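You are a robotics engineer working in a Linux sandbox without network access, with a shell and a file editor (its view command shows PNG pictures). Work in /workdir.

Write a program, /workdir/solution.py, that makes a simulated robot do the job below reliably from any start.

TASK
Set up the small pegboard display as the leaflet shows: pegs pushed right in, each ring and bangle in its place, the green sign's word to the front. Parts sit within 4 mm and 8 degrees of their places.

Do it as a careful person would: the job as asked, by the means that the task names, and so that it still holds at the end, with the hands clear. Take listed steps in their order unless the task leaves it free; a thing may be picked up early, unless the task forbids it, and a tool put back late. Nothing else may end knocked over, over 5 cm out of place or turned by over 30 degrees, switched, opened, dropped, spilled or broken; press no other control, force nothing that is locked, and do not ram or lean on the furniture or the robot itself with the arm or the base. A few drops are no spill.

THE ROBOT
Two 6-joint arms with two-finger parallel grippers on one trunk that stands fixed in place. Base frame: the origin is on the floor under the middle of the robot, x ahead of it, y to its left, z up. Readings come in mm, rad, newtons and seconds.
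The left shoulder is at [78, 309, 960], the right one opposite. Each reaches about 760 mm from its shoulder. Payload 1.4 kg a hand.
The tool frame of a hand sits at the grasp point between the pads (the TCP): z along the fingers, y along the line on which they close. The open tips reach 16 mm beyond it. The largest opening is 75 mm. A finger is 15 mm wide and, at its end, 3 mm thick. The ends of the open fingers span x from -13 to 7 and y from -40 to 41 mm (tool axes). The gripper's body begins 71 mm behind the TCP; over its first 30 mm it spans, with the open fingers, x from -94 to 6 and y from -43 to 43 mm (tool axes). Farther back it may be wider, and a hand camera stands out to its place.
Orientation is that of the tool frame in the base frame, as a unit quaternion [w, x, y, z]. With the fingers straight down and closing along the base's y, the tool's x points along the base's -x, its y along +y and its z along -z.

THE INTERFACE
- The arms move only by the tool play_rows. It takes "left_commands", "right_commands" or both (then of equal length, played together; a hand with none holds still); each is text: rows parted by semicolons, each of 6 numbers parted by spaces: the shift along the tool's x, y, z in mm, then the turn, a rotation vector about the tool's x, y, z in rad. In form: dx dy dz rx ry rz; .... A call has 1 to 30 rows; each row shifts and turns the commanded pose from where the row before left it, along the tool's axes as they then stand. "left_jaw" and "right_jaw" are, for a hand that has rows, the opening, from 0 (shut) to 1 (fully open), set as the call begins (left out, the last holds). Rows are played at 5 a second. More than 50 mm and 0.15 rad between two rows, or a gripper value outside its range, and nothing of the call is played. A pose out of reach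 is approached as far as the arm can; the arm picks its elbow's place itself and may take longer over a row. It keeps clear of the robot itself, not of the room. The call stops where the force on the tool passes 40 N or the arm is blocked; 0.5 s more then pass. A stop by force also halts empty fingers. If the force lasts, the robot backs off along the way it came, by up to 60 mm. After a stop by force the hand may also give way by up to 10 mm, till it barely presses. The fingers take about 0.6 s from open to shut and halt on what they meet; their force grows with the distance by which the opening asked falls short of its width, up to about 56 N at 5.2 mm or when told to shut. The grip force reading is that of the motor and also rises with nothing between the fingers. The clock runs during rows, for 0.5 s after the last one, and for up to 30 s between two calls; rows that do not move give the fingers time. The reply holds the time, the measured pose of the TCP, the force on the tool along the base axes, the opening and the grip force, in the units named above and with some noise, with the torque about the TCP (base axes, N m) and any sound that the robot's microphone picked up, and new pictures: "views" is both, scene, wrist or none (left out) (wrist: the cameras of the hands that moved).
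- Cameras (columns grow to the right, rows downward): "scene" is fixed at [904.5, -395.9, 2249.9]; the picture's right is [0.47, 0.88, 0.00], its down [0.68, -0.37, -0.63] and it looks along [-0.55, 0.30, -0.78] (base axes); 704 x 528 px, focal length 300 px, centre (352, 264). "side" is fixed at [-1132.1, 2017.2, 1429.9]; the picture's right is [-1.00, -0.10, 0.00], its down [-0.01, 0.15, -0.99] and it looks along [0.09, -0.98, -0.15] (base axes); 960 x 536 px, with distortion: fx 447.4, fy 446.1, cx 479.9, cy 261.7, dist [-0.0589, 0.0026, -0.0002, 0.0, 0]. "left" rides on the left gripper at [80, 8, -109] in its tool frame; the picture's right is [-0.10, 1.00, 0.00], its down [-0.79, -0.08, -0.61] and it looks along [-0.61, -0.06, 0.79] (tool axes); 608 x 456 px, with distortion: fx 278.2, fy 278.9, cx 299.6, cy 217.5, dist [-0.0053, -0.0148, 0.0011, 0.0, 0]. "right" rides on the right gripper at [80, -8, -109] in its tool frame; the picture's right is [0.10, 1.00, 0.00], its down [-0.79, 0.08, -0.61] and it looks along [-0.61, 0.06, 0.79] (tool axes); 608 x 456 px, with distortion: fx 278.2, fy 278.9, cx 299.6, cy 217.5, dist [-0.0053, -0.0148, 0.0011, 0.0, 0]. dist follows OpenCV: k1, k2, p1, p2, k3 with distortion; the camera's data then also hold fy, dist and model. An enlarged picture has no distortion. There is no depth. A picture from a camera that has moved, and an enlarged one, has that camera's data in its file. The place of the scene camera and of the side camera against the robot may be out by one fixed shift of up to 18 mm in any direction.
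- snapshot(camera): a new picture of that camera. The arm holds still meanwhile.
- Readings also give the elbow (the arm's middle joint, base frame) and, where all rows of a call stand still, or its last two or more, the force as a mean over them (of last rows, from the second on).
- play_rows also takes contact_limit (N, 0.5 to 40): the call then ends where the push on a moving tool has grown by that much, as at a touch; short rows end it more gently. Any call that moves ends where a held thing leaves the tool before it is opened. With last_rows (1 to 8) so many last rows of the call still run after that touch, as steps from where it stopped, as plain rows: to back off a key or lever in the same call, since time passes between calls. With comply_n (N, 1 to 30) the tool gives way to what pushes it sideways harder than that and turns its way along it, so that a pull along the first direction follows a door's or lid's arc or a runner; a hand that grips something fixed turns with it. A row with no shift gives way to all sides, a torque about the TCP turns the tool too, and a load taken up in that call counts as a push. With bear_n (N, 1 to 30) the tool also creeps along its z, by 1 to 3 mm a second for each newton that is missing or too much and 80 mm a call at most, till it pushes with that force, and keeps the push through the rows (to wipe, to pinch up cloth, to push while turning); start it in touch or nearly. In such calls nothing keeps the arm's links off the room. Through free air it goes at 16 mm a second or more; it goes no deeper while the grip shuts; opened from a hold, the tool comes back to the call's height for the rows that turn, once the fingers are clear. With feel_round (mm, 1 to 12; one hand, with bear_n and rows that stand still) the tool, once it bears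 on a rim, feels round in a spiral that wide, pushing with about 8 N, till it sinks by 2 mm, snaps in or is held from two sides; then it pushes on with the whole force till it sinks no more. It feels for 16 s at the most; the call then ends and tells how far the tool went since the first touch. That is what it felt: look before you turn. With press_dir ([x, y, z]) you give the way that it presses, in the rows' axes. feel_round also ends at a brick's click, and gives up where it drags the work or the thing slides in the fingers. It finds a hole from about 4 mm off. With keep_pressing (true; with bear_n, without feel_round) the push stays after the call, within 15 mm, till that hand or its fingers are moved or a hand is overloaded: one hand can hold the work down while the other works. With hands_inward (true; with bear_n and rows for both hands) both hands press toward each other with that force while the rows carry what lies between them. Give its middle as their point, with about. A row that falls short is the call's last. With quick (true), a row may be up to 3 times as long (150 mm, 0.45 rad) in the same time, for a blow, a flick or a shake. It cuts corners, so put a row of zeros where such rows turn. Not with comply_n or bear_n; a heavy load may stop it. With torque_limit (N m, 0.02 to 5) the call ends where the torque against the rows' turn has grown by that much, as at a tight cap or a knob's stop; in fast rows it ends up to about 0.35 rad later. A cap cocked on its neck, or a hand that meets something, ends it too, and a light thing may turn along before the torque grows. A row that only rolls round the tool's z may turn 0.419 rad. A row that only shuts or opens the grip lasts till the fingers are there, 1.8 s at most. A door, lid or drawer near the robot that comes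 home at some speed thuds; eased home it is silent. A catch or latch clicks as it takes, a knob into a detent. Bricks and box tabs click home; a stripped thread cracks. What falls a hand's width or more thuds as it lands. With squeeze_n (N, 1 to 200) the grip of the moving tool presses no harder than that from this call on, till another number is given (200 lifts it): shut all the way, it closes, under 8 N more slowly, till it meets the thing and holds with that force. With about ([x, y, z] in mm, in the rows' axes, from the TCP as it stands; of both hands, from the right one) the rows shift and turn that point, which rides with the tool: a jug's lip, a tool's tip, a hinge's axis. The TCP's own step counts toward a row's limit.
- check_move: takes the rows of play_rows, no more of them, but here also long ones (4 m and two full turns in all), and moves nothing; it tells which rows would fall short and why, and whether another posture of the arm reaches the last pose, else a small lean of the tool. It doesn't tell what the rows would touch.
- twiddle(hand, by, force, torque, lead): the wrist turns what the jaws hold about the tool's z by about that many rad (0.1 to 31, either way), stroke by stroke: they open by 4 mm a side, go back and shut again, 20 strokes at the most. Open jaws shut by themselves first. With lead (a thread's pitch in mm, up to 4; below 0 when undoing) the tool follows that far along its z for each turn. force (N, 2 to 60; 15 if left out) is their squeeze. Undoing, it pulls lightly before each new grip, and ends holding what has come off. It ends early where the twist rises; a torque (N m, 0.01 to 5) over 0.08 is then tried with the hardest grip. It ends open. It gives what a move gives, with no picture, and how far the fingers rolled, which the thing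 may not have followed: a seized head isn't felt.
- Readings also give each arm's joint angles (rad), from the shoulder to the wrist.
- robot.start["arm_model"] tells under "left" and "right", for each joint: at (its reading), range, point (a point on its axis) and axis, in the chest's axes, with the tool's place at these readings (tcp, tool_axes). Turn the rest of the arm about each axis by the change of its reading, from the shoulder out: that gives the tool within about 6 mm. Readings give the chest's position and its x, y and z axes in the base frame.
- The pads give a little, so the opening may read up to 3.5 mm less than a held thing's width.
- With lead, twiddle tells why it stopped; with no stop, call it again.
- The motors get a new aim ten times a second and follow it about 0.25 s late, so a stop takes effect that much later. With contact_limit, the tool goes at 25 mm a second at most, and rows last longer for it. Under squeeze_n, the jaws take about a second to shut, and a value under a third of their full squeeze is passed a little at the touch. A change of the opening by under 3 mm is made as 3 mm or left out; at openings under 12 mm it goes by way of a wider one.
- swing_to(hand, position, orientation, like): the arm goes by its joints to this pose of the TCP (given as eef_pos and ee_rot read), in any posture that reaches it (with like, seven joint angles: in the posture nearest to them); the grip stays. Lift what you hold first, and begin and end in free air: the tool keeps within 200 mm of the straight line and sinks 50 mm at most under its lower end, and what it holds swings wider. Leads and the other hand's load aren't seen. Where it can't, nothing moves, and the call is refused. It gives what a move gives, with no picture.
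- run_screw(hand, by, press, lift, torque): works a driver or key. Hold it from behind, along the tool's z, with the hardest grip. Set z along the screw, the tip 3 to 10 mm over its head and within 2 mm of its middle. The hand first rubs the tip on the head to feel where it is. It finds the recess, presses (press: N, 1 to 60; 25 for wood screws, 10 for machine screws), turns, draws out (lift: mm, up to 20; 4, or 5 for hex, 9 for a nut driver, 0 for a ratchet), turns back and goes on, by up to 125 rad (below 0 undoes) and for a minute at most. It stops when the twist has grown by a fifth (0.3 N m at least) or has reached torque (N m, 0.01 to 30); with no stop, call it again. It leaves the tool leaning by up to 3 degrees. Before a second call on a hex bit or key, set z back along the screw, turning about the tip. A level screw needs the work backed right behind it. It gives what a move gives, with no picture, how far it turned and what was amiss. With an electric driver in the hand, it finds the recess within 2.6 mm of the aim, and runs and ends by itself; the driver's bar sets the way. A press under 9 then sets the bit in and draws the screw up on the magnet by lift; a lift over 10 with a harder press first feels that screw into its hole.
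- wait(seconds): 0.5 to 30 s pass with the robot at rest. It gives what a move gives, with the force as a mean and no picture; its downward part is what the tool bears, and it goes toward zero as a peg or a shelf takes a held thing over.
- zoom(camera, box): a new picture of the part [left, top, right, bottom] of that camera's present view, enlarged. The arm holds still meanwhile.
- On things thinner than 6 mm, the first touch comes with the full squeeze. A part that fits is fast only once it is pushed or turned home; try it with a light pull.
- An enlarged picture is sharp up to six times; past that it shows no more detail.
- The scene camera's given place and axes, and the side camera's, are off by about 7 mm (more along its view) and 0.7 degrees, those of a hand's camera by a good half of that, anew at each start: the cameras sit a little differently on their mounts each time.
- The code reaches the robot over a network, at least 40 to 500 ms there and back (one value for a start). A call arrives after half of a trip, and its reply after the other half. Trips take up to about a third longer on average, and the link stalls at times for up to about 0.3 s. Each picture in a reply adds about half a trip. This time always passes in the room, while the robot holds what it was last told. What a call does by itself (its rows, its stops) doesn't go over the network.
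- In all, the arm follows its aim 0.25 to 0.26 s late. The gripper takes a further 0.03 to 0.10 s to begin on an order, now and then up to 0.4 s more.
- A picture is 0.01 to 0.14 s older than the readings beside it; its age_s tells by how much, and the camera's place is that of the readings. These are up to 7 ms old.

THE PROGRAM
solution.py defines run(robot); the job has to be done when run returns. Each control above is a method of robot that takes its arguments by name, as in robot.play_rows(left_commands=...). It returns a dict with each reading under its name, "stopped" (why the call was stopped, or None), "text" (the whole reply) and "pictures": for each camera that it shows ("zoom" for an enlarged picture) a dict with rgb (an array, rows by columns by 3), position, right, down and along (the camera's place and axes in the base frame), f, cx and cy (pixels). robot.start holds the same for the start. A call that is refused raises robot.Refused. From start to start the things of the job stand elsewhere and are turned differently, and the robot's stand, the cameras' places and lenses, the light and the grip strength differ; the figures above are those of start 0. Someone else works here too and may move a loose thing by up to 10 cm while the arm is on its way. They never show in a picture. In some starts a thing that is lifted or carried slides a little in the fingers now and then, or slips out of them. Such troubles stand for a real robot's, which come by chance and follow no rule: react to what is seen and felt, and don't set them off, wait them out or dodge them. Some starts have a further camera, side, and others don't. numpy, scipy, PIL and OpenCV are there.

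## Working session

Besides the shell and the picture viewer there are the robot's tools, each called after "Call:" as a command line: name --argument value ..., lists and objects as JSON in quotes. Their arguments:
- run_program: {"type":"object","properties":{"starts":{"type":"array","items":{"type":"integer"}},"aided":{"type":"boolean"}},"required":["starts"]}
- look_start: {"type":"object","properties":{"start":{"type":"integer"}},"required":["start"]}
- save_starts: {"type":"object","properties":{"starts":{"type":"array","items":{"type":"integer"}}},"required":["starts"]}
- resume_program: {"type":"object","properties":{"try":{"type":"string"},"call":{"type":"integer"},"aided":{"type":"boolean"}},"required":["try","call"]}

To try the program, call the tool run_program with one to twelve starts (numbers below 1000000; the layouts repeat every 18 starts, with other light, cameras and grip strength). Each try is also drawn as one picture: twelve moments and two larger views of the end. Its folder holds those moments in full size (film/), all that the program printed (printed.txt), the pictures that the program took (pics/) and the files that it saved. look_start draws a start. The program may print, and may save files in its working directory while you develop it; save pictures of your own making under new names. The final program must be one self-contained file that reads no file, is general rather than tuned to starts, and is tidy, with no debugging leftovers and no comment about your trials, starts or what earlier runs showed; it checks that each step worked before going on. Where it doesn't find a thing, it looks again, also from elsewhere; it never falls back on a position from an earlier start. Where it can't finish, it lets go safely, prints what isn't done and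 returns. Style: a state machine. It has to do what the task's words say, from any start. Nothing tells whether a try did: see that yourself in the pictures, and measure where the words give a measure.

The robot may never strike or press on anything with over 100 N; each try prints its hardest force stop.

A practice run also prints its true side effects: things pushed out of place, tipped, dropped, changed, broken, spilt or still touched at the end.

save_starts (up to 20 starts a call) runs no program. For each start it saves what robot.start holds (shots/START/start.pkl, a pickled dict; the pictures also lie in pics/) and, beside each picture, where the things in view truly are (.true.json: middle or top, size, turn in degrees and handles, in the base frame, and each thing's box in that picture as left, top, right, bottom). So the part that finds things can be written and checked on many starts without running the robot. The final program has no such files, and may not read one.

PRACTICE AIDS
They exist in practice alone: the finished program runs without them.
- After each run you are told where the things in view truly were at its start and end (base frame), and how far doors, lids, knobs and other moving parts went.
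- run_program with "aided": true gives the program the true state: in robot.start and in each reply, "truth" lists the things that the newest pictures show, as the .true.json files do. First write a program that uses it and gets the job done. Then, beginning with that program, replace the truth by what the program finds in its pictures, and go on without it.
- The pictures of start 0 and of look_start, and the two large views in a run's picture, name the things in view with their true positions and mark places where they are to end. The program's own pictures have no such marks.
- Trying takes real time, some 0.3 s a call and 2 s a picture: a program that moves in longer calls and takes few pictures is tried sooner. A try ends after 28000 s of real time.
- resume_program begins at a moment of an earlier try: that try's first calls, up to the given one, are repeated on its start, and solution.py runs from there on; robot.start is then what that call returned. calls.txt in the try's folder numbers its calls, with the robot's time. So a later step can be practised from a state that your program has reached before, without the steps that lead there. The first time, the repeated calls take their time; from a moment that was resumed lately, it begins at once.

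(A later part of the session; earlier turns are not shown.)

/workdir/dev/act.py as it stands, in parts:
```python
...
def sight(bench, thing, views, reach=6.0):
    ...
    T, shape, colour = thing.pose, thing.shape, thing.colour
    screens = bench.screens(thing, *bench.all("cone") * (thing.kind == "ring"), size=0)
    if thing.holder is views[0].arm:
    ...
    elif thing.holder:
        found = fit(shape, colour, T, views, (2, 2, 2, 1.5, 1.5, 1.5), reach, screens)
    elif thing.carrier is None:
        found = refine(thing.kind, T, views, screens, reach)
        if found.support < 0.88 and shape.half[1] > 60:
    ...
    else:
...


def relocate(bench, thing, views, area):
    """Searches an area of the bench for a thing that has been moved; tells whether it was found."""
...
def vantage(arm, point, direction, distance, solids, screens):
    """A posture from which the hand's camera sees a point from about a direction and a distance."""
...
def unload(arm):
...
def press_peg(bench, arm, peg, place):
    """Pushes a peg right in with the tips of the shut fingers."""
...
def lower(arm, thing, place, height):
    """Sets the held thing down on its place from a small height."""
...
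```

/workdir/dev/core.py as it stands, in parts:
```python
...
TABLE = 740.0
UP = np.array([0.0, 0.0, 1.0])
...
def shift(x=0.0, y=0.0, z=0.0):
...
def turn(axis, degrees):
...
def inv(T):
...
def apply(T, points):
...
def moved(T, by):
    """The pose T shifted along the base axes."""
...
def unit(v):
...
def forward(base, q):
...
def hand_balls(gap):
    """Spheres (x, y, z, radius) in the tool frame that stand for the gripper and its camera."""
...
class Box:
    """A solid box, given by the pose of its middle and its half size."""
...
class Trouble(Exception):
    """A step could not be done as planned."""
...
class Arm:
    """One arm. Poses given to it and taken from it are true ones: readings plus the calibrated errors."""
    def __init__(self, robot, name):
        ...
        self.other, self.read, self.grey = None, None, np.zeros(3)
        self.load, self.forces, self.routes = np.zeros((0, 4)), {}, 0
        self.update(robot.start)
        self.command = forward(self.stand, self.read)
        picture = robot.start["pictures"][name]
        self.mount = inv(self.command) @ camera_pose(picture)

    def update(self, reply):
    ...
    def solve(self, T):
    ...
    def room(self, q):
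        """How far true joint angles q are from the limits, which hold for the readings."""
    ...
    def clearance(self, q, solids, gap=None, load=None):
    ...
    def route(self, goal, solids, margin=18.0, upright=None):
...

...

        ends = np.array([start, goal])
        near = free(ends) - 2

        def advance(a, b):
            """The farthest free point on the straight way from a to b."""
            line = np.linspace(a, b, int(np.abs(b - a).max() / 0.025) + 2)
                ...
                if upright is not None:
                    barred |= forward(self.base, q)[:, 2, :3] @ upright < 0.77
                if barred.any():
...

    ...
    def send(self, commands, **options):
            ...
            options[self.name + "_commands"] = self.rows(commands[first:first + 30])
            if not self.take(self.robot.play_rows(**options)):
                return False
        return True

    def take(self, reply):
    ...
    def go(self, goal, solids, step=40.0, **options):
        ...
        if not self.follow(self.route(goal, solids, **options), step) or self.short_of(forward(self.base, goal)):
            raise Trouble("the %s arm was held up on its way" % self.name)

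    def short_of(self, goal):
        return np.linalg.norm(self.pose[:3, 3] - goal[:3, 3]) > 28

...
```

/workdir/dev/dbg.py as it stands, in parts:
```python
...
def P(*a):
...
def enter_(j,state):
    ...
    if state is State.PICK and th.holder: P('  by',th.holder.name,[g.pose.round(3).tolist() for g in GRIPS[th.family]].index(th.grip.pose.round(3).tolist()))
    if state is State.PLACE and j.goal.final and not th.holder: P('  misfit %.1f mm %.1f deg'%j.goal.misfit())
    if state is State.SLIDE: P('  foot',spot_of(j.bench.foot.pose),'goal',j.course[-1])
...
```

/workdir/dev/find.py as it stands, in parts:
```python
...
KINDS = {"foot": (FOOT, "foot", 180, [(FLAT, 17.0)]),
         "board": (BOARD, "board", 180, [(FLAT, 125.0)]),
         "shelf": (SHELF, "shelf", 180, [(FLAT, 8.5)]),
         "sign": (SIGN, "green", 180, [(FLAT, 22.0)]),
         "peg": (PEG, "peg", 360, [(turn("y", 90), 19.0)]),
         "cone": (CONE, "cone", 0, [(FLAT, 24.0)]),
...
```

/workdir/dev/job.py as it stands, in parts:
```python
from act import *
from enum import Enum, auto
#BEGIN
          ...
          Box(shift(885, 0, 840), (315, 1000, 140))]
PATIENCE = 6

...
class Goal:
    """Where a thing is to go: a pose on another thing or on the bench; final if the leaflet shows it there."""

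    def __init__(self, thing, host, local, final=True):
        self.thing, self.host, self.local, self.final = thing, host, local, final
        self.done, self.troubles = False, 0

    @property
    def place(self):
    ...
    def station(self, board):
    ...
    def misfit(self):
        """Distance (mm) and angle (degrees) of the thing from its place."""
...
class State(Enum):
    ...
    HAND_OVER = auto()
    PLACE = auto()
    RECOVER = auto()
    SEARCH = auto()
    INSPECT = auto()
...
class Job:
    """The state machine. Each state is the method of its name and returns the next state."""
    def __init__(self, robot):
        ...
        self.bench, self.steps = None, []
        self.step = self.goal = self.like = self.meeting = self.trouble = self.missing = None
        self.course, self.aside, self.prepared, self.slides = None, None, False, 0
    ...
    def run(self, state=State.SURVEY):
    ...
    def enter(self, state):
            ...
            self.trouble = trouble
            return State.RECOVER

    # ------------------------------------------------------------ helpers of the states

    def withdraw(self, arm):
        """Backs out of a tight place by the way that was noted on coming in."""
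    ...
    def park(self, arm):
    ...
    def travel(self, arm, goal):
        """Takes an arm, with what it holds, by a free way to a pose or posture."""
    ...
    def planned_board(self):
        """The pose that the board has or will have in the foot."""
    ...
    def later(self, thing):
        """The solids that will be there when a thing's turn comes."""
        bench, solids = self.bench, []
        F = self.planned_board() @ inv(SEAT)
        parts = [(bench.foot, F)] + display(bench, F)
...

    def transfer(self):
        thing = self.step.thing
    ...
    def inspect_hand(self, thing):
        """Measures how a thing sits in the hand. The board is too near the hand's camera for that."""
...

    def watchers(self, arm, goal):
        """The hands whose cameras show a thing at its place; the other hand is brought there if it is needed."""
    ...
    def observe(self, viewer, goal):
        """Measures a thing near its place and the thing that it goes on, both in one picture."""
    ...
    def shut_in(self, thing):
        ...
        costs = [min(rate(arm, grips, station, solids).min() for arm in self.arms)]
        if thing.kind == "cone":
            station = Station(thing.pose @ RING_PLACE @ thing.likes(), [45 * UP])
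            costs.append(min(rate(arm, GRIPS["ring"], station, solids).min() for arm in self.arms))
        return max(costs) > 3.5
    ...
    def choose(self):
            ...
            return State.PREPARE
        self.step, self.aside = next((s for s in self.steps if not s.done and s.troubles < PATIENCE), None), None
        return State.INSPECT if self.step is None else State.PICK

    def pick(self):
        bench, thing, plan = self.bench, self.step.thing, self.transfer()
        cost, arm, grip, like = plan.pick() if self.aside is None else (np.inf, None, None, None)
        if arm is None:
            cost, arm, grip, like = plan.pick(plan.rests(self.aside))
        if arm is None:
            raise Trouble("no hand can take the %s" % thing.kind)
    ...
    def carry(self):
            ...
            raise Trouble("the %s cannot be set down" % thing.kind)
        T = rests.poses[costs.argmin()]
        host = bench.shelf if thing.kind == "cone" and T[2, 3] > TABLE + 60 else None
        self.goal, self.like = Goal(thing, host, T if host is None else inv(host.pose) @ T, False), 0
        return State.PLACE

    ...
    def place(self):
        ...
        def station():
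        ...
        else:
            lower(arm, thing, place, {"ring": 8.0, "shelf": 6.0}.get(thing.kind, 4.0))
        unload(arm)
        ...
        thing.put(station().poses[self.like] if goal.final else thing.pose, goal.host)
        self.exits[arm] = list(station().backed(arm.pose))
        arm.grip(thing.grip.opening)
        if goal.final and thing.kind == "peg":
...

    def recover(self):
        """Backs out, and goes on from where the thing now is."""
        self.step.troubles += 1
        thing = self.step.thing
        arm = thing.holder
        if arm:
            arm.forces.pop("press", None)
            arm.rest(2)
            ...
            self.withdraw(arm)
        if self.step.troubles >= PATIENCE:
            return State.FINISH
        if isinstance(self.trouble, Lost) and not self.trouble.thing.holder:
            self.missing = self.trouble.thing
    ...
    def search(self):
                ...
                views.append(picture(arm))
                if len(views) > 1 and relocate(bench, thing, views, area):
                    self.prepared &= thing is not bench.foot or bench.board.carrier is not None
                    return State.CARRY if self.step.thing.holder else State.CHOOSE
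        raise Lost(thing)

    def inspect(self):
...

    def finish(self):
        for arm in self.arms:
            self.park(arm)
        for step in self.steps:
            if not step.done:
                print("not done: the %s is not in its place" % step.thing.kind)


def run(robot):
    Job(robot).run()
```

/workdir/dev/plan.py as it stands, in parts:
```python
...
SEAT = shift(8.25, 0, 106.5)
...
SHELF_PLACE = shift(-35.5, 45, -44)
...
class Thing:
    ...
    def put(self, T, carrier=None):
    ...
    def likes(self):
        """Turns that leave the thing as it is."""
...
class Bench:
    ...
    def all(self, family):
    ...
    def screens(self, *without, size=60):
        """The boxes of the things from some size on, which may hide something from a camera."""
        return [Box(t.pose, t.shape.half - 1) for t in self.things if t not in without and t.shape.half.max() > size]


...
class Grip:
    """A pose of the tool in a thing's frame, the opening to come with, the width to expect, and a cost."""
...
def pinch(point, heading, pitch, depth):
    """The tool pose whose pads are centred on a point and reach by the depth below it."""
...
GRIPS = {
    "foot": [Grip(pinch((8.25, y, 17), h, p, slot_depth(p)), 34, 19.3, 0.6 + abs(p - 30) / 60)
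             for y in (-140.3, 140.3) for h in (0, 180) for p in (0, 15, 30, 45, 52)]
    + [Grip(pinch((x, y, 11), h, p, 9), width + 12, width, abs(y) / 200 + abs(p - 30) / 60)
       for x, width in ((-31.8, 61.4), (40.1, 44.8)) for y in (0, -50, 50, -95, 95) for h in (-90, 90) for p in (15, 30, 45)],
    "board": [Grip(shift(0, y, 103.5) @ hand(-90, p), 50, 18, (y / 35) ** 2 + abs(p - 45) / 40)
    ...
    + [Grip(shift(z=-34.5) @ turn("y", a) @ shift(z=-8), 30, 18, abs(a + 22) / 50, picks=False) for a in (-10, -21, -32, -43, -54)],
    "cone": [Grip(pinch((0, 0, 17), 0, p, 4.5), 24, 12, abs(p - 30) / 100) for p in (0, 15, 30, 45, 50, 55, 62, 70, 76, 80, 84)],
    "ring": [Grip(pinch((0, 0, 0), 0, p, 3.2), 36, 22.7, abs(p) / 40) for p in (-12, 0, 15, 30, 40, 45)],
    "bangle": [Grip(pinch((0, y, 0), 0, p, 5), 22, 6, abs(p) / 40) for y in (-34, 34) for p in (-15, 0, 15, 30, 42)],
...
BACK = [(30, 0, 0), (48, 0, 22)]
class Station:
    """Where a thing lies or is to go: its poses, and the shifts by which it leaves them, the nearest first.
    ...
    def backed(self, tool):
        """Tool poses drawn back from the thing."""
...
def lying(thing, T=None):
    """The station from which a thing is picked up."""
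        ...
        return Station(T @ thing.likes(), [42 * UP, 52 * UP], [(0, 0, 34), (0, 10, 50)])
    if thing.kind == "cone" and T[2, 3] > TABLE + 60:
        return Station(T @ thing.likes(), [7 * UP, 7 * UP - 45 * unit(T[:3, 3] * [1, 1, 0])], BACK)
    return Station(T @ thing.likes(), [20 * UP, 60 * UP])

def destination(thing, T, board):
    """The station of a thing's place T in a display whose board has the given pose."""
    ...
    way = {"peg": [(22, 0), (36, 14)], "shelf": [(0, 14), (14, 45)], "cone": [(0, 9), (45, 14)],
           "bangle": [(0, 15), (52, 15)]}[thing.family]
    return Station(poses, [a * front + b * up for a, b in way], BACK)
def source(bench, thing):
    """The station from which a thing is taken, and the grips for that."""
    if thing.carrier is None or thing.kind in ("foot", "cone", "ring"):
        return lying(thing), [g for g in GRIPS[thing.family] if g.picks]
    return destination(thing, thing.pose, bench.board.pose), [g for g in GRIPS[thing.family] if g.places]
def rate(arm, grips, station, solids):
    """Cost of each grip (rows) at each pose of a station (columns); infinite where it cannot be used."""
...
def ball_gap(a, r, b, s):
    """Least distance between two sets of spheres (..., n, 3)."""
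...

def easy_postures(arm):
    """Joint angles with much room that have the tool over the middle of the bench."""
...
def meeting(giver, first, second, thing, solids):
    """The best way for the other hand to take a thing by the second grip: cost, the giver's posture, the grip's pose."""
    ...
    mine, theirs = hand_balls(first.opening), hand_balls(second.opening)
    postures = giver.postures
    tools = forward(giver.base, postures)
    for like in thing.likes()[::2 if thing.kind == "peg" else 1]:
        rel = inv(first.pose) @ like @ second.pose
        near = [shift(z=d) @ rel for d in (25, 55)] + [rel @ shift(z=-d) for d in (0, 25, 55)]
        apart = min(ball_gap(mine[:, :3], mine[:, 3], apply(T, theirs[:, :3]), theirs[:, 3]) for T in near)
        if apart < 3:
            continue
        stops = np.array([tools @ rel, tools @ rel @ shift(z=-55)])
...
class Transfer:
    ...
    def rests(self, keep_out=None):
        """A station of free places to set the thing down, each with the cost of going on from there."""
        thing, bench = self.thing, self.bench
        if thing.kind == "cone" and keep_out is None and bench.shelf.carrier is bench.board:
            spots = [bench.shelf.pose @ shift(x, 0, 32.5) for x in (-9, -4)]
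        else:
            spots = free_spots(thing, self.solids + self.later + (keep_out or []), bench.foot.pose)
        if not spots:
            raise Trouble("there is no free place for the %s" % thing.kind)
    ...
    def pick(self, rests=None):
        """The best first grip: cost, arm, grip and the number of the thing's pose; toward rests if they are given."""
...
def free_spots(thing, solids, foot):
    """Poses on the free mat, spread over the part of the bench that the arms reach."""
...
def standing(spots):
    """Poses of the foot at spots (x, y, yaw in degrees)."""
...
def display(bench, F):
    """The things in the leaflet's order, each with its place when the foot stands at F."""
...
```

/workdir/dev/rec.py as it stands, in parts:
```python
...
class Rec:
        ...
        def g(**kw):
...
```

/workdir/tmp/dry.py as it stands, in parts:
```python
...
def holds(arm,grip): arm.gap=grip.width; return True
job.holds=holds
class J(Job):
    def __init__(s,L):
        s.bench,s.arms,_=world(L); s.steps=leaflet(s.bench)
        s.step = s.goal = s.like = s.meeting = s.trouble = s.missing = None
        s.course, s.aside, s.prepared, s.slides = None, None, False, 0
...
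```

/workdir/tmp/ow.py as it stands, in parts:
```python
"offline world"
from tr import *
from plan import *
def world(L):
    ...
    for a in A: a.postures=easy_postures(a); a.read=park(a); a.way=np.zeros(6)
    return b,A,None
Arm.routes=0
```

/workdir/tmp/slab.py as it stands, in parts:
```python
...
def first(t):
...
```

```bash
cd /workdir; python - <<'EOF'
s=open('dev/plan.py').read()
s=s.replace('''    "cone": [Grip(pinch((0, 0, 17), 0, p, 4.5), 24, 12, abs(p - 30) / 100) for p in (0, 15, 30, 45, 50, 55, 62, 70, 76, 80, 84)],
''','''    "cone": [Grip(pinch((0, 0, -10), 0, p, 5), 40, 28, abs(p - 15) / 100) for p in (-10, 0, 15, 30, 42, 50)]
    + [Grip(pinch((0, 0, -10), 0, p, 4.5), 40, 28, picks=False) for p in (70, 74, 78)],
''')
s=s.replace('''    if thing.kind == "cone" and T[2, 3] > TABLE + 60:
        return Station(T @ thing.likes(), [7 * UP, 7 * UP - 45 * unit(T[:3, 3] * [1, 1, 0])], BACK)
    return Station(T @ thing.likes(), [20 * UP, 60 * UP])''','''    if thing.kind == "cone":
        return Station(T @ thing.likes(), [20 * UP, 60 * UP], [(0, 0, 44), (0, 0, 70)])
    return Station(T @ thing.likes(), [20 * UP, 60 * UP])''')
s=s.replace('''"bangle": [(0, 15), (52, 15)]}''','''"bangle": [(0, 9), (52, 10)]}''')
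s=s.replace('''    if thing.carrier is None or thing.kind in ("foot", "cone", "ring"):
        return lying(thing), [g for g in GRIPS[thing.family] if g.picks]''','''    if thing.carrier is None:
        return lying(thing), [g for g in GRIPS[thing.family] if g.picks]''')
s=s.replace('''    postures = giver.postures
    tools = forward(giver.base, postures)
''','''    postures = giver.postures
    if thing.kind == "cone":
        T = forward(giver.base, postures) @ inv(first.pose)
        T[:, :3, :3] = standing(np.c_[T[:, :2, 3], np.degrees(np.arctan2(T[:, 1, 0], T[:, 0, 0]))])[:, :3, :3]
        postures = giver.solve(T @ first.pose)
        postures = postures[giver.room(postures) > 0.15]
    tools = forward(giver.base, postures)
''')
s=s.replace('''        if thing.kind == "cone" and keep_out is None and bench.shelf.carrier is bench.board:
            spots = [bench.shelf.pose @ shift(x, 0, 32.5) for x in (-9, -4)]
        else:
            spots = free_spots(thing, self.solids + self.later + (keep_out or []), bench.foot.pose)
''','''        spots = free_spots(thing, self.solids + self.later + (keep_out or []), bench.foot.pose)
''')
s=s.replace('''        """The boxes of the things from some size on, which may hide something from a camera."""
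        return [Box(t.pose, t.shape.half - 1) for t in self.things if t not in without and t.shape.half.max() > size]''','''        """The boxes of the things from some size on, which may hide something from a camera."""
        return [Box(t.pose, (6.5, 6.5, 22) if t.kind == "cone" else t.shape.half - 1)
                for t in self.things if t not in without and t.shape.half.max() > size]''')
open('dev/plan.py','w').write(s)

s=open('dev/act.py').read()
s=s.replace('''bench.screens(thing, *bench.all("cone") * (thing.kind == "ring"), size=0)''','''bench.screens(thing, size=0)''')
open('dev/act.py','w').write(s)

s=open('dev/core.py').read()
s=s.replace('''                    barred |= forward(self.base, q)[:, 2, :3] @ upright < 0.77''','''                    barred |= forward(self.base, q)[:, 2, :3] @ upright < least_upright''')
s=s.replace('''        near = free(ends) - 2
''','''        near = free(ends) - 2
        if upright is not None:
            least_upright = min(0.9, (forward(self.base, ends)[:, 2, :3] @ upright).min() - 0.05)
''')
s=s.replace('''            if not self.take(self.robot.play_rows(**options)):
                return False
        return True
''','''            try:
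                reply = self.robot.play_rows(**options)
            except self.robot.Refused as refusal:
                self.command = self.played[0]
                raise Trouble("the %s arm refuses: %s" % (self.name, refusal))
            if not self.take(reply):
                return False
        return True
''')
s=s.replace('''            self.command = forward(self.stand, self.read)
            return False
        return True
''','''            self.command, self.synchronous = forward(self.stand, self.read), False
            return False
        return True

    def synchronise(self):
        """After a stop the robot's commanded pose is known only roughly; this sets it to the one that is noted."""
        x, y, z, w = Rotation.from_matrix(self.command[:3, :3]).as_quat()
        try:
            reply = self.robot.swing_to(hand=self.name, position=self.command[:3, 3].tolist(), orientation=[w, x, y, z],
                                        like=self.reply[self.name + "_joint angles"])
        except self.robot.Refused:
            return
        self.synchronous = self.take(reply)
''')
s=s.replace('''            raise Trouble("the %s arm was held up on its way" % self.name)
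''','''            raise Trouble("the %s arm was held up on its way" % self.name)
        if not self.synchronous and self.clearance(self.q, solids) > 15:
            self.synchronise()
''')
s=s.replace("self.load, self.forces, self.routes = np.zeros((0, 4)), {}, 0","self.load, self.forces, self.routes, self.synchronous = np.zeros((0, 4)), {}, 0, True")
open('dev/core.py','w').write(s)

s=open('dev/job.py').read()
s=s.replace("PATIENCE = 6","PATIENCE = 8")
s=s.replace("        self.done, self.troubles = False, 0\n","        self.placed, self.done, self.troubles, self.picks = False, False, 0, 0\n")
s=s.replace("    PLACE = auto()\n","    PLACE = auto()\n    CHECK = auto()\n")
a=s.index('        bench, solids = self.bench, []\n        F = self.planned_board()'); b=s.index('    def transfer(self):')
s=s[:a]+'''        bench, F = self.bench, self.planned_board() @ inv(SEAT)
        order = [bench.foot] + [step.thing for step in self.steps]
        mounted = [(t, T) for t, T in [(bench.foot, F)] + display(bench, F) if order.index(t) < order.index(thing)]
        return [s for t, T in mounted for s in t.solids(T)] + bench.solids(thing, *(t for t, _ in mounted))

'''+s[b:]
s=s.replace('''        return State.INSPECT if self.step is None else State.PICK
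''','''        return State.INSPECT if self.step is None else State.CHECK if self.step.placed else State.PICK
''')
s=s.replace("if not s.done and s.troubles < PATIENCE), None)","if not s.done), None)")
s=s.replace('''        bench, thing, plan = self.bench, self.step.thing, self.transfer()
        cost, arm, grip, like = plan.pick() if''','''        bench, thing, plan = self.bench, self.step.thing, self.transfer()
        self.step.picks += 1
        if self.step.picks > 2 * PATIENCE:
            return State.FINISH
        cost, arm, grip, like = plan.pick() if''')
s=s.replace('''        T = rests.poses[costs.argmin()]
        host = bench.shelf if thing.kind == "cone" and T[2, 3] > TABLE + 60 else None
        self.goal, self.like = Goal(thing, host, T if host is None else inv(host.pose) @ T, False), 0
''','''        self.goal, self.like = Goal(thing, None, rests.poses[costs.argmin()]), 0
''')
s=s.replace('''        bench, thing, plan = self.bench, self.step.thing, self.transfer()
        arm = thing.holder
        self.inspect_hand(thing)''','''        thing, plan = self.step.thing, self.transfer()
        arm = thing.holder
        self.inspect_hand(thing)''')
s=s.replace('''    """Where a thing is to go: a pose on another thing or on the bench; final if the leaflet shows it there."""

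    def __init__(self, thing, host, local, final=True):
        self.thing, self.host, self.local, self.final = thing, host, local, final''','''    """Where a thing is to go: its final pose on another thing, or a pose at which it rests on the bench."""

    def __init__(self, thing, host, local):
        self.thing, self.host, self.local, self.final = thing, host, local, host is not None''')
s=s.replace('{"ring": 8.0, "shelf": 6.0}.get(thing.kind, 4.0))','{"ring": 12.0, "shelf": 6.0}.get(thing.kind, 4.0) if goal.final else 4.0)')
a=s.index('        self.exits[arm] = list(station().backed(arm.pose))\n'); b=s.index('    def recover(self):')
s=s[:a]+'''        goal.placed = True
        self.exits[arm] = list(station().backed(arm.pose))
        arm.grip(thing.grip.opening)
        if goal.final and thing.kind == "peg":
            press_peg(bench, arm, thing, thing.pose)
        self.withdraw(arm)
        if not goal.final:
            self.observe(arm, goal)
            return State.CHOOSE
        self.viewer = viewers[0]
        return State.CHECK

    def check(self):
        """Measures whether a thing that has been let go sits in its place."""
        step, viewer, self.viewer = self.step, self.viewer, None
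        if viewer is None:
            direction = self.planned_board()[:3, :3] @ (-1, 0.5 * (-1) ** step.troubles, 0.6)
            viewer = self.view_from(step.place[:3, 3], direction, 220.0, self.bench.screens(step.thing, step.host))
        self.observe(viewer, step)
        distance, angle = step.misfit()
        step.done = step.placed = distance < 3.0 and angle < 6.0
        if not step.done:
            raise Trouble("the %s is off by %.1f mm and %.0f degrees" % (step.thing.kind, distance, angle))
        return State.CHOOSE

'''+s[b:]
s=s.replace("self.meeting = self.trouble = self.missing = None","self.meeting = self.viewer = self.trouble = self.missing = None")
s=s.replace('''    def watchers(self, arm, goal):''','''    def view_from(self, point, direction, distance, screens):
        """Brings the camera of an empty hand to see a point from about a direction; returns that arm."""
        free = [arm for arm in self.arms if not any(t.holder is arm for t in self.bench.things)]
        for arm in sorted(free, key=lambda a: np.linalg.norm(a.base[:3, 3] - point - distance * unit(direction))):
            q = vantage(arm, point, direction, distance, self.bench.solids(), screens)
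            if q is not None:
                self.travel(arm, q)
                return arm
        raise Trouble("no camera gets the view that is needed")

    def watchers(self, arm, goal):''')
a=s.index('    def finish(self):'); b=s.index('def run(robot):')
s=s[:a]+'''    def finish(self):
        """Sets down whatever is still held, takes the hands away and tells what is left undone."""
        for thing in [t for t in (self.bench.things if self.bench else []) if t.holder]:
            arm = thing.holder
            with suppress(Trouble):
                self.put_down(thing)
            arm.grip(thing.grip.opening)
        for arm in self.arms if self.bench else []:
            with suppress(Trouble):
                self.park(arm)
        for step in self.steps:
            if not step.done:
                print("not done: the %s is not in its place" % step.thing.kind)

    def put_down(self, thing):
        arm, solids = thing.holder, self.bench.solids()
        spots = [T @ like for T in free_spots(thing, solids, self.bench.foot.pose) for like in thing.likes()]
        if spots:
            costs = rate(arm, [Grip(inv(thing.local), thing.grip.opening, 0)], Station(spots, [30 * UP]), solids)[0]
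            if np.isfinite(costs.min()):
                self.travel(arm, moved(spots[costs.argmin()] @ inv(thing.local), 30 * UP))
                lower(arm, thing, spots[costs.argmin()], 4.0)
        thing.put(thing.pose)
        unload(arm)


'''+s[b:]
s=s.replace("from enum import Enum, auto","from contextlib import suppress\nfrom enum import Enum, auto")
s=s.replace('''            return State.RECOVER

''','''            return None if state is State.FINISH else State.RECOVER

''',1)
s=s.replace('''        self.step.troubles += 1
        thing = self.step.thing
''','''        self.step.troubles += 1
        if self.step.troubles > PATIENCE:
            return State.FINISH
        thing = self.step.thing
''')
s=s.replace('''        if self.step.troubles >= PATIENCE:
            return State.FINISH
''','')
s=s.replace('''                if len(views) > 1 and relocate(bench, thing, views, area):
''','''                if len(views) > 1 and relocate(bench, thing, views, area):
                    for step in self.steps:
                        step.placed &= step.thing is not thing
                        step.done &= step.thing is not thing and (step.host is not thing or thing is bench.foot)
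''')
open('dev/job.py','w').write(s)
s=open('dev/dbg.py').read()
s=s.replace("Arm.routes=0\n","Arm.routes=0; Arm.synchronous=True; Goal.placed=False; Goal.picks=0; Job.viewer=None\n")
s=s.replace("if state is State.PLACE and j.goal.final and not th.holder: P('  misfit %.1f mm %.1f deg'%j.goal.misfit())","if state is State.CHECK: P('  misfit %.1f mm %.1f deg'%j.step.misfit(),(inv(j.step.host.pose)@th.pose-j.step.local)[:3,3])")
open('dev/dbg.py','w').write(s)
s=open('tmp/dry.py').read()
s=s.replace("s.meeting = s.trouble","s.meeting = s.viewer = s.trouble").replace("job.holds=holds","job.holds=act.holds=holds\nact.entered=lambda *a:True")
open('tmp/dry.py','w').write(s)
s=open('tmp/ow.py').read()
s=s.replace("    return b,A,None","    for t in b.things: t.shape=KINDS[t.kind][0]\n    return b,A,None").replace("Arm.routes=0","Arm.routes=0; Arm.synchronous=True")
open('tmp/ow.py','w').write(s)
EOF
bash tmp/res.sh 048_start11 596 "G.robot.n>1100" "j.step.done=True; j.step.troubles=0; j.exits={a:[] for a in j.arms}; j.arms[0].synchronous=False; return State.CHOOSE"
cd tmp; export OMP_NUM_THREADS=1 OPENBLAS_NUM_THREADS=1; (timeout 500 python dry.py 2 9 > a.txt 2>&1 & timeout 500 python dry.py 11 13 > b.txt 2>&1; wait); cat a.txt b.txt
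```

```text
not done: the shelf is not in its place
not done: the ring is not in its place
not done: the cone is not in its place
not done: the ring is not in its place
not done: the cone is not in its place
not done: the orange is not in its place
not done: the teal is not in its place
not done: the pink is not in its place
not done: the purple is not in its place
not done: the sign is not in its place
L2 | board:l3 | peg:r2 > | peg:r2 > | peg:r2 > | peg:r2 > | peg:r2 > | peg:r2 > | shelf:r2 rest[342, 100] | shelf:r2 rest[370, 100] | shelf:r2 rest[370, 142] | shelf:r2 rest[370, 142] | shelf:r2 rest[370, 142] | shelf:r2 rest[370, 142] | shelf:r2 rest[370, 142] | shelf:r2 rest[370, 142] | shelf:r2 rest[370, 142] | shelf:r2 rest[370, 142] | shelf:r2 rest[370, 142] | shelf:r2 rest[370, 142] | shelf:r2 rest[370, 142] | shelf:r2 rest[370, 142] | shelf:r2 rest[370, 142] | shelf:r2 rest[370, 142] [508, 180] 77s
not done: the cone is not in its place
not done: the ring is not in its place
not done: the cone is not in its place
not done: the orange is not in its place
not done: the teal is not in its place
not done: the pink is not in its place
not done: the purple is not in its place
not done: the sign is not in its place
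L9 slide[516.0, -30.0, 12.0] | board:l3 | peg:r2 > | peg:r3 > | peg:r2 > | peg:r2 > | peg:r2 > | peg:r2 > | shelf:r7 > | ring:r1 | cone:r3 rest[510, -278] | cone:r2 rest[468, -278] | cone:r2 rest[468, -278] | cone:r2 rest[468, -278] | cone:r2 rest[468, -278] | cone:r2 rest[468, -278] | cone:r2 rest[468, -278] | cone:r2 rest[468, -278] | cone:r2 rest[468, -278] | cone:r2 rest[468, -278] | cone:r2 rest[468, -278] | cone:r2 rest[468, -278] | cone:r2 rest[468, -278] | cone:r2 rest[468, -278] | cone:r2 rest[468, -278] | cone:r2 rest[468, -278] [568, 199] 164s
not done: the cone is not in its place
not done: the ring is not in its place
not done: the cone is not in its place
not done: the orange is not in its place
not done: the teal is not in its place
not done: the pink is not in its place
not done: the purple is not in its place
not done: the sign is not in its place
L11 slide[491.0, -36.0, 12.0] | board:l2 | peg:r2 > | peg:r2 > | peg:r2 > | peg:r2 > | peg:r2 > | peg:r2 > | shelf:l2 rest[341, 142] | shelf:r10 > | ring:r1 | cone:r2 rest[468, -292] | cone:r2 rest[426, -292] | cone:r2 rest[426, -292] | cone:r2 rest[426, -292] | cone:r2 rest[426, -292] | cone:r2 rest[426, -292] | cone:r2 rest[426, -292] | cone:r2 rest[426, -292] | cone:r2 rest[426, -292] | cone:r2 rest[426, -292] | cone:r2 rest[426, -292] | cone:r2 rest[426, -292] | cone:r2 rest[426, -292] | cone:r2 rest[426, -292] | cone:r2 rest[426, -292] | cone:r2 rest[426, -292] [583, 204] 171s
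L13 slide[531.0, 87.0, 20.0] 
   TROUBLE PICK cone: no hand can take the cone @['pick'] [12, 3] 12s
```

```bash
cd /workdir/tmp; export OMP_NUM_THREADS=1; cat > t3.py <<'EOF'
from lg import *
np.set_printoptions(precision=0,suppress=True,linewidth=220)
print(np.arange(0,181,15))
for name,(z1,w1,o1),(z2,w2,o2) in (('base-base',(-10,28,38),(-10,28,38)),('tip-base',(18,11,20),(-10,28,38))):
  for p1 in (-10,0,15,30,42,50):
    for p2 in (70,78):
        out=[]
        for a in range(0,181,15):
            rel=inv(pinch((0,0,z1),0,p1,5))@turn('z',a)@pinch((0,0,z2),0,p2,4.5)
            def g(A,B,Ts): return min(ball_gap(A[:,:3],A[:,3],apply(T,B[:,:3]),B[:,3]) for T in Ts)
            out.append(min(g(hand_balls(w1),hand_balls(o2),[rel@shift(z=-d) for d in (0,12,25,55)]),g(hand_balls(o1),hand_balls(w2),[shift(z=d)@rel for d in (0,12,25,55)])))
        print(name,p1,p2,np.array(out))
EOF
python t3.py
```

```text
[  0  15  30  45  60  75  90 105 120 135 150 165 180]
base-base -10 70 [ -6.  -5.  -8.  -8. -10.  -9. -13. -15. -22. -26. -39. -42. -40.]
base-base -10 78 [ -5.  -5.  -8. -10. -10.  -8. -11. -10. -19. -22. -25. -31. -28.]
base-base 0 70 [-29. -24. -12.  -9.  -9.  -9. -11. -20. -19. -21. -24. -27. -25.]
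base-base 0 78 [-10.  -7. -11.  -8.  -9.  -7. -11. -11. -17. -21. -19. -20. -19.]
base-base 15 70 [-46. -28. -22. -14.  -8. -13. -13. -20. -23. -16. -20. -20. -23.]
base-base 15 78 [-30. -32. -11.  -8.  -7.  -5.  -4.  -8. -11. -20. -16. -13. -18.]
base-base 30 70 [-41. -22. -20. -13. -22. -17. -13. -15. -14. -10.  -9. -16. -11.]
base-base 30 78 [-47. -20. -16. -13. -19.  -9. -10.  -8.  -9.  -8.  -6.  -5.  -5.]
base-base 42 70 [-42. -24. -26. -22. -23. -15. -12. -10.  -8.  -8.  -6.  -5.  -5.]
base-base 42 78 [-42. -18. -16. -18. -18. -12. -11.  -6.  -9.  -7.  -6.  -5.  -5.]
base-base 50 70 [-43. -34. -38. -25. -21. -21. -12. -10.  -8.  -8.  -5.  -5.  -5.]
base-base 50 78 [-43. -25. -25. -23. -15.  -8.  -9.  -8.  -9.  -7.  -7.  -5.  -5.]
tip-base -10 70 [  1.   0.   0.   0.   2.  -3.  -8. -13. -18. -20. -21. -34. -29.]
tip-base -10 78 [  3.   2.   3.   2.   3.   5.   4.  -2.  -8. -17. -15. -22. -25.]
tip-base 0 70 [ -1.  -1.   0.   0.  -2.  -3.  -6. -10. -16. -22. -19. -20. -25.]
tip-base 0 78 [  3.   2.   2.   2.   3.   5.   5.   3.  -4. -17. -20. -19. -16.]
tip-base 15 70 [-37. -19.  -6.  -4.  -3.  -4.  -6.  -5. -10. -10.  -9. -12. -11.]
tip-base 15 78 [-15. -13.   2.   3.   4.   6.   6.   4.   3.   2.   3.   1.   2.]
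tip-base 30 70 [-52. -17. -17. -17. -15. -16.  -6.   2.   2.   1.   1.   2.   3.]
tip-base 30 78 [-36. -22.  -5.  -3.  -7.  -3.   6.   6.   4.   3.   3.   5.   6.]
tip-base 42 70 [-42. -19. -24. -18. -18. -10.  -4.   2.   3.   1.   1.   2.   3.]
tip-base 42 78 [-50. -17. -20. -17. -17.  -3.   6.   5.   4.   3.   3.   4.   6.]
tip-base 50 70 [-42. -19. -22. -21. -20. -10.  -1.   2.   3.   1.   1.   2.   4.]
tip-base 50 78 [-40. -18. -19. -21. -10.  -1.   4.   5.   5.   3.   3.   4.   6.]
```

```bash
cd /workdir; python - <<'EOF'
s=open('dev/plan.py').read()
s=s.replace('''    "cone": [Grip(pinch((0, 0, -10), 0, p, 5), 40, 28, abs(p - 15) / 100) for p in (-10, 0, 15, 30, 42, 50)]
    + [Grip(pinch((0, 0, -10), 0, p, 4.5), 40, 28, picks=False) for p in (70, 74, 78)],
''','''    "cone": [Grip(pinch((0, 0, 19), 0, p, 4), 20, 12.5, abs(p - 35) / 100) for p in (0, 15, 30, 42, 50, 58)]
    + [Grip(pinch((0, 0, -10), 0, p, 4.5), 38, 28, picks=False) for p in (74, 78, 81)],
''')
s=s.replace('''    if thing.kind == "cone":
        return Station(T @ thing.likes(), [20 * UP, 60 * UP], [(0, 0, 44), (0, 0, 70)])
''','')
s=s.replace('''        near = [shift(z=d) @ rel for d in (25, 55)] + [rel @ shift(z=-d) for d in (0, 25, 55)]
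        apart = min(ball_gap(mine[:, :3], mine[:, 3], apply(T, theirs[:, :3]), theirs[:, 3]) for T in near)
        if apart < 3:
''','''        moments = [(first.width, second.opening, rel @ shift(z=-d)) for d in (0, 12, 25, 55)]
        moments += [(first.opening, second.width, shift(z=d) @ rel) for d in (0, 12, 25, 55)]
        apart = min(hands_gap(*moment) for moment in moments)
        if apart < 2.5:
''')
s=s.replace('''def easy_postures(arm):''','''def hands_gap(gap, other_gap, other):
    """Least distance between two hands with these openings; other is the second one's pose in the first one's frame."""
    a, b = hand_balls(gap), hand_balls(other_gap)
    return ball_gap(a[:, :3], a[:, 3], apply(other, b[:, :3]), b[:, 3])


def easy_postures(arm):''')
open('dev/plan.py','w').write(s)
EOF
cd tmp; export OMP_NUM_THREADS=1 OPENBLAS_NUM_THREADS=1; cat > t3.py <<'EOF'
from ow import *
np.set_printoptions(precision=1,suppress=True,linewidth=220)
b,A,_=world(2); sh=b.shelf
sec=[g for g in GRIPS['shelf'] if g.places]; fir=[g for g in GRIPS['shelf'] if g.picks]
for spot in ((519,-43,12),(500,0,16),(530,0,20),(545,0,20),(530,100,20),(560,-60,15)):
    F=standing(spot); b.foot.put(F)
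    for t,T in display(b,F)[:7]: t.put(T)
    st=destination(sh,F@SEAT@SHELF_PLACE,F@SEAT)
    for arm in A: print(spot,arm.name,rate(arm,sec,st,b.solids(sh)).min(1))
F=standing((519,-43,12)); b.foot.put(F)
for t,T in display(b,F)[:7]: t.put(T)
for arm in A:
  for k in (2,6,10):
    print(arm.name,k,np.array([meeting(arm,fir[k],s,sh,b.solids(sh))[0] for s in sec]))
EOF
python t3.py
```

```text
(519, -43, 12) left [inf inf inf inf inf inf inf inf inf inf inf inf inf inf inf inf inf inf inf inf]
(519, -43, 12) right [inf inf inf inf inf inf inf inf inf inf inf inf inf inf inf inf inf inf inf inf]
(500, 0, 16) left [inf 3.6 inf inf inf inf inf inf inf inf inf inf inf inf inf inf inf inf inf inf]
(500, 0, 16) right [inf inf inf inf inf inf inf inf inf inf inf inf inf inf inf inf inf inf inf inf]
(530, 0, 20) left [inf 2.9 inf inf inf inf inf inf inf inf inf inf inf inf inf inf inf inf inf inf]
(530, 0, 20) right [inf inf inf inf inf inf inf inf inf inf inf inf inf inf inf inf inf inf inf inf]
(545, 0, 20) left [inf 2.1 inf inf inf inf inf inf inf inf inf inf inf inf inf inf inf inf inf inf]
(545, 0, 20) right [inf inf inf inf inf inf inf inf inf inf inf inf inf inf inf inf inf inf inf 4.7]
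(530, 100, 20) left [inf inf inf inf inf inf inf inf inf inf inf inf inf inf inf inf inf inf inf inf]
(530, 100, 20) right [1.4 inf inf 1.8 inf inf inf 2.  inf inf inf inf inf inf inf inf inf inf inf inf]
(560, -60, 15) left [2.4 inf inf 1.5 inf inf inf inf inf inf inf inf inf inf inf inf inf inf inf inf]
(560, -60, 15) right [inf inf inf inf inf inf inf inf inf inf inf inf inf inf inf inf inf inf inf 4.7]
left 2 [inf inf inf inf inf inf inf inf inf inf inf inf inf inf 0.6 0.5 0.6 0.4 0.6 0.4]
left 6 [0.7 0.8 0.7 1.  0.8 0.8 0.7 0.6 1.  0.8 0.7 0.5 0.8 0.7 0.5 0.5 0.5 0.4 0.6 0.4]
left 10 [1.  0.7 0.9 0.8 0.9 0.7 0.8 0.6 0.8 0.6 0.8 0.6 0.9 0.6 0.9 0.4 0.8 0.4 0.5 0.6]
right 2 [inf inf inf inf inf inf inf inf inf inf inf inf inf inf 0.5 0.6 0.5 0.7 0.5 0.7]
right 6 [0.9 0.8 0.8 1.  0.9 0.7 0.7 0.9 0.6 0.7 0.7 0.9 0.6 0.7 0.6 0.6 0.6 0.8 0.6 0.7]
right 10 [0.6 1.  0.6 0.9 0.7 0.8 0.6 0.8 0.6 0.8 0.6 0.8 0.7 1.  0.5 0.7 0.5 0.7 0.4 0.7]
```

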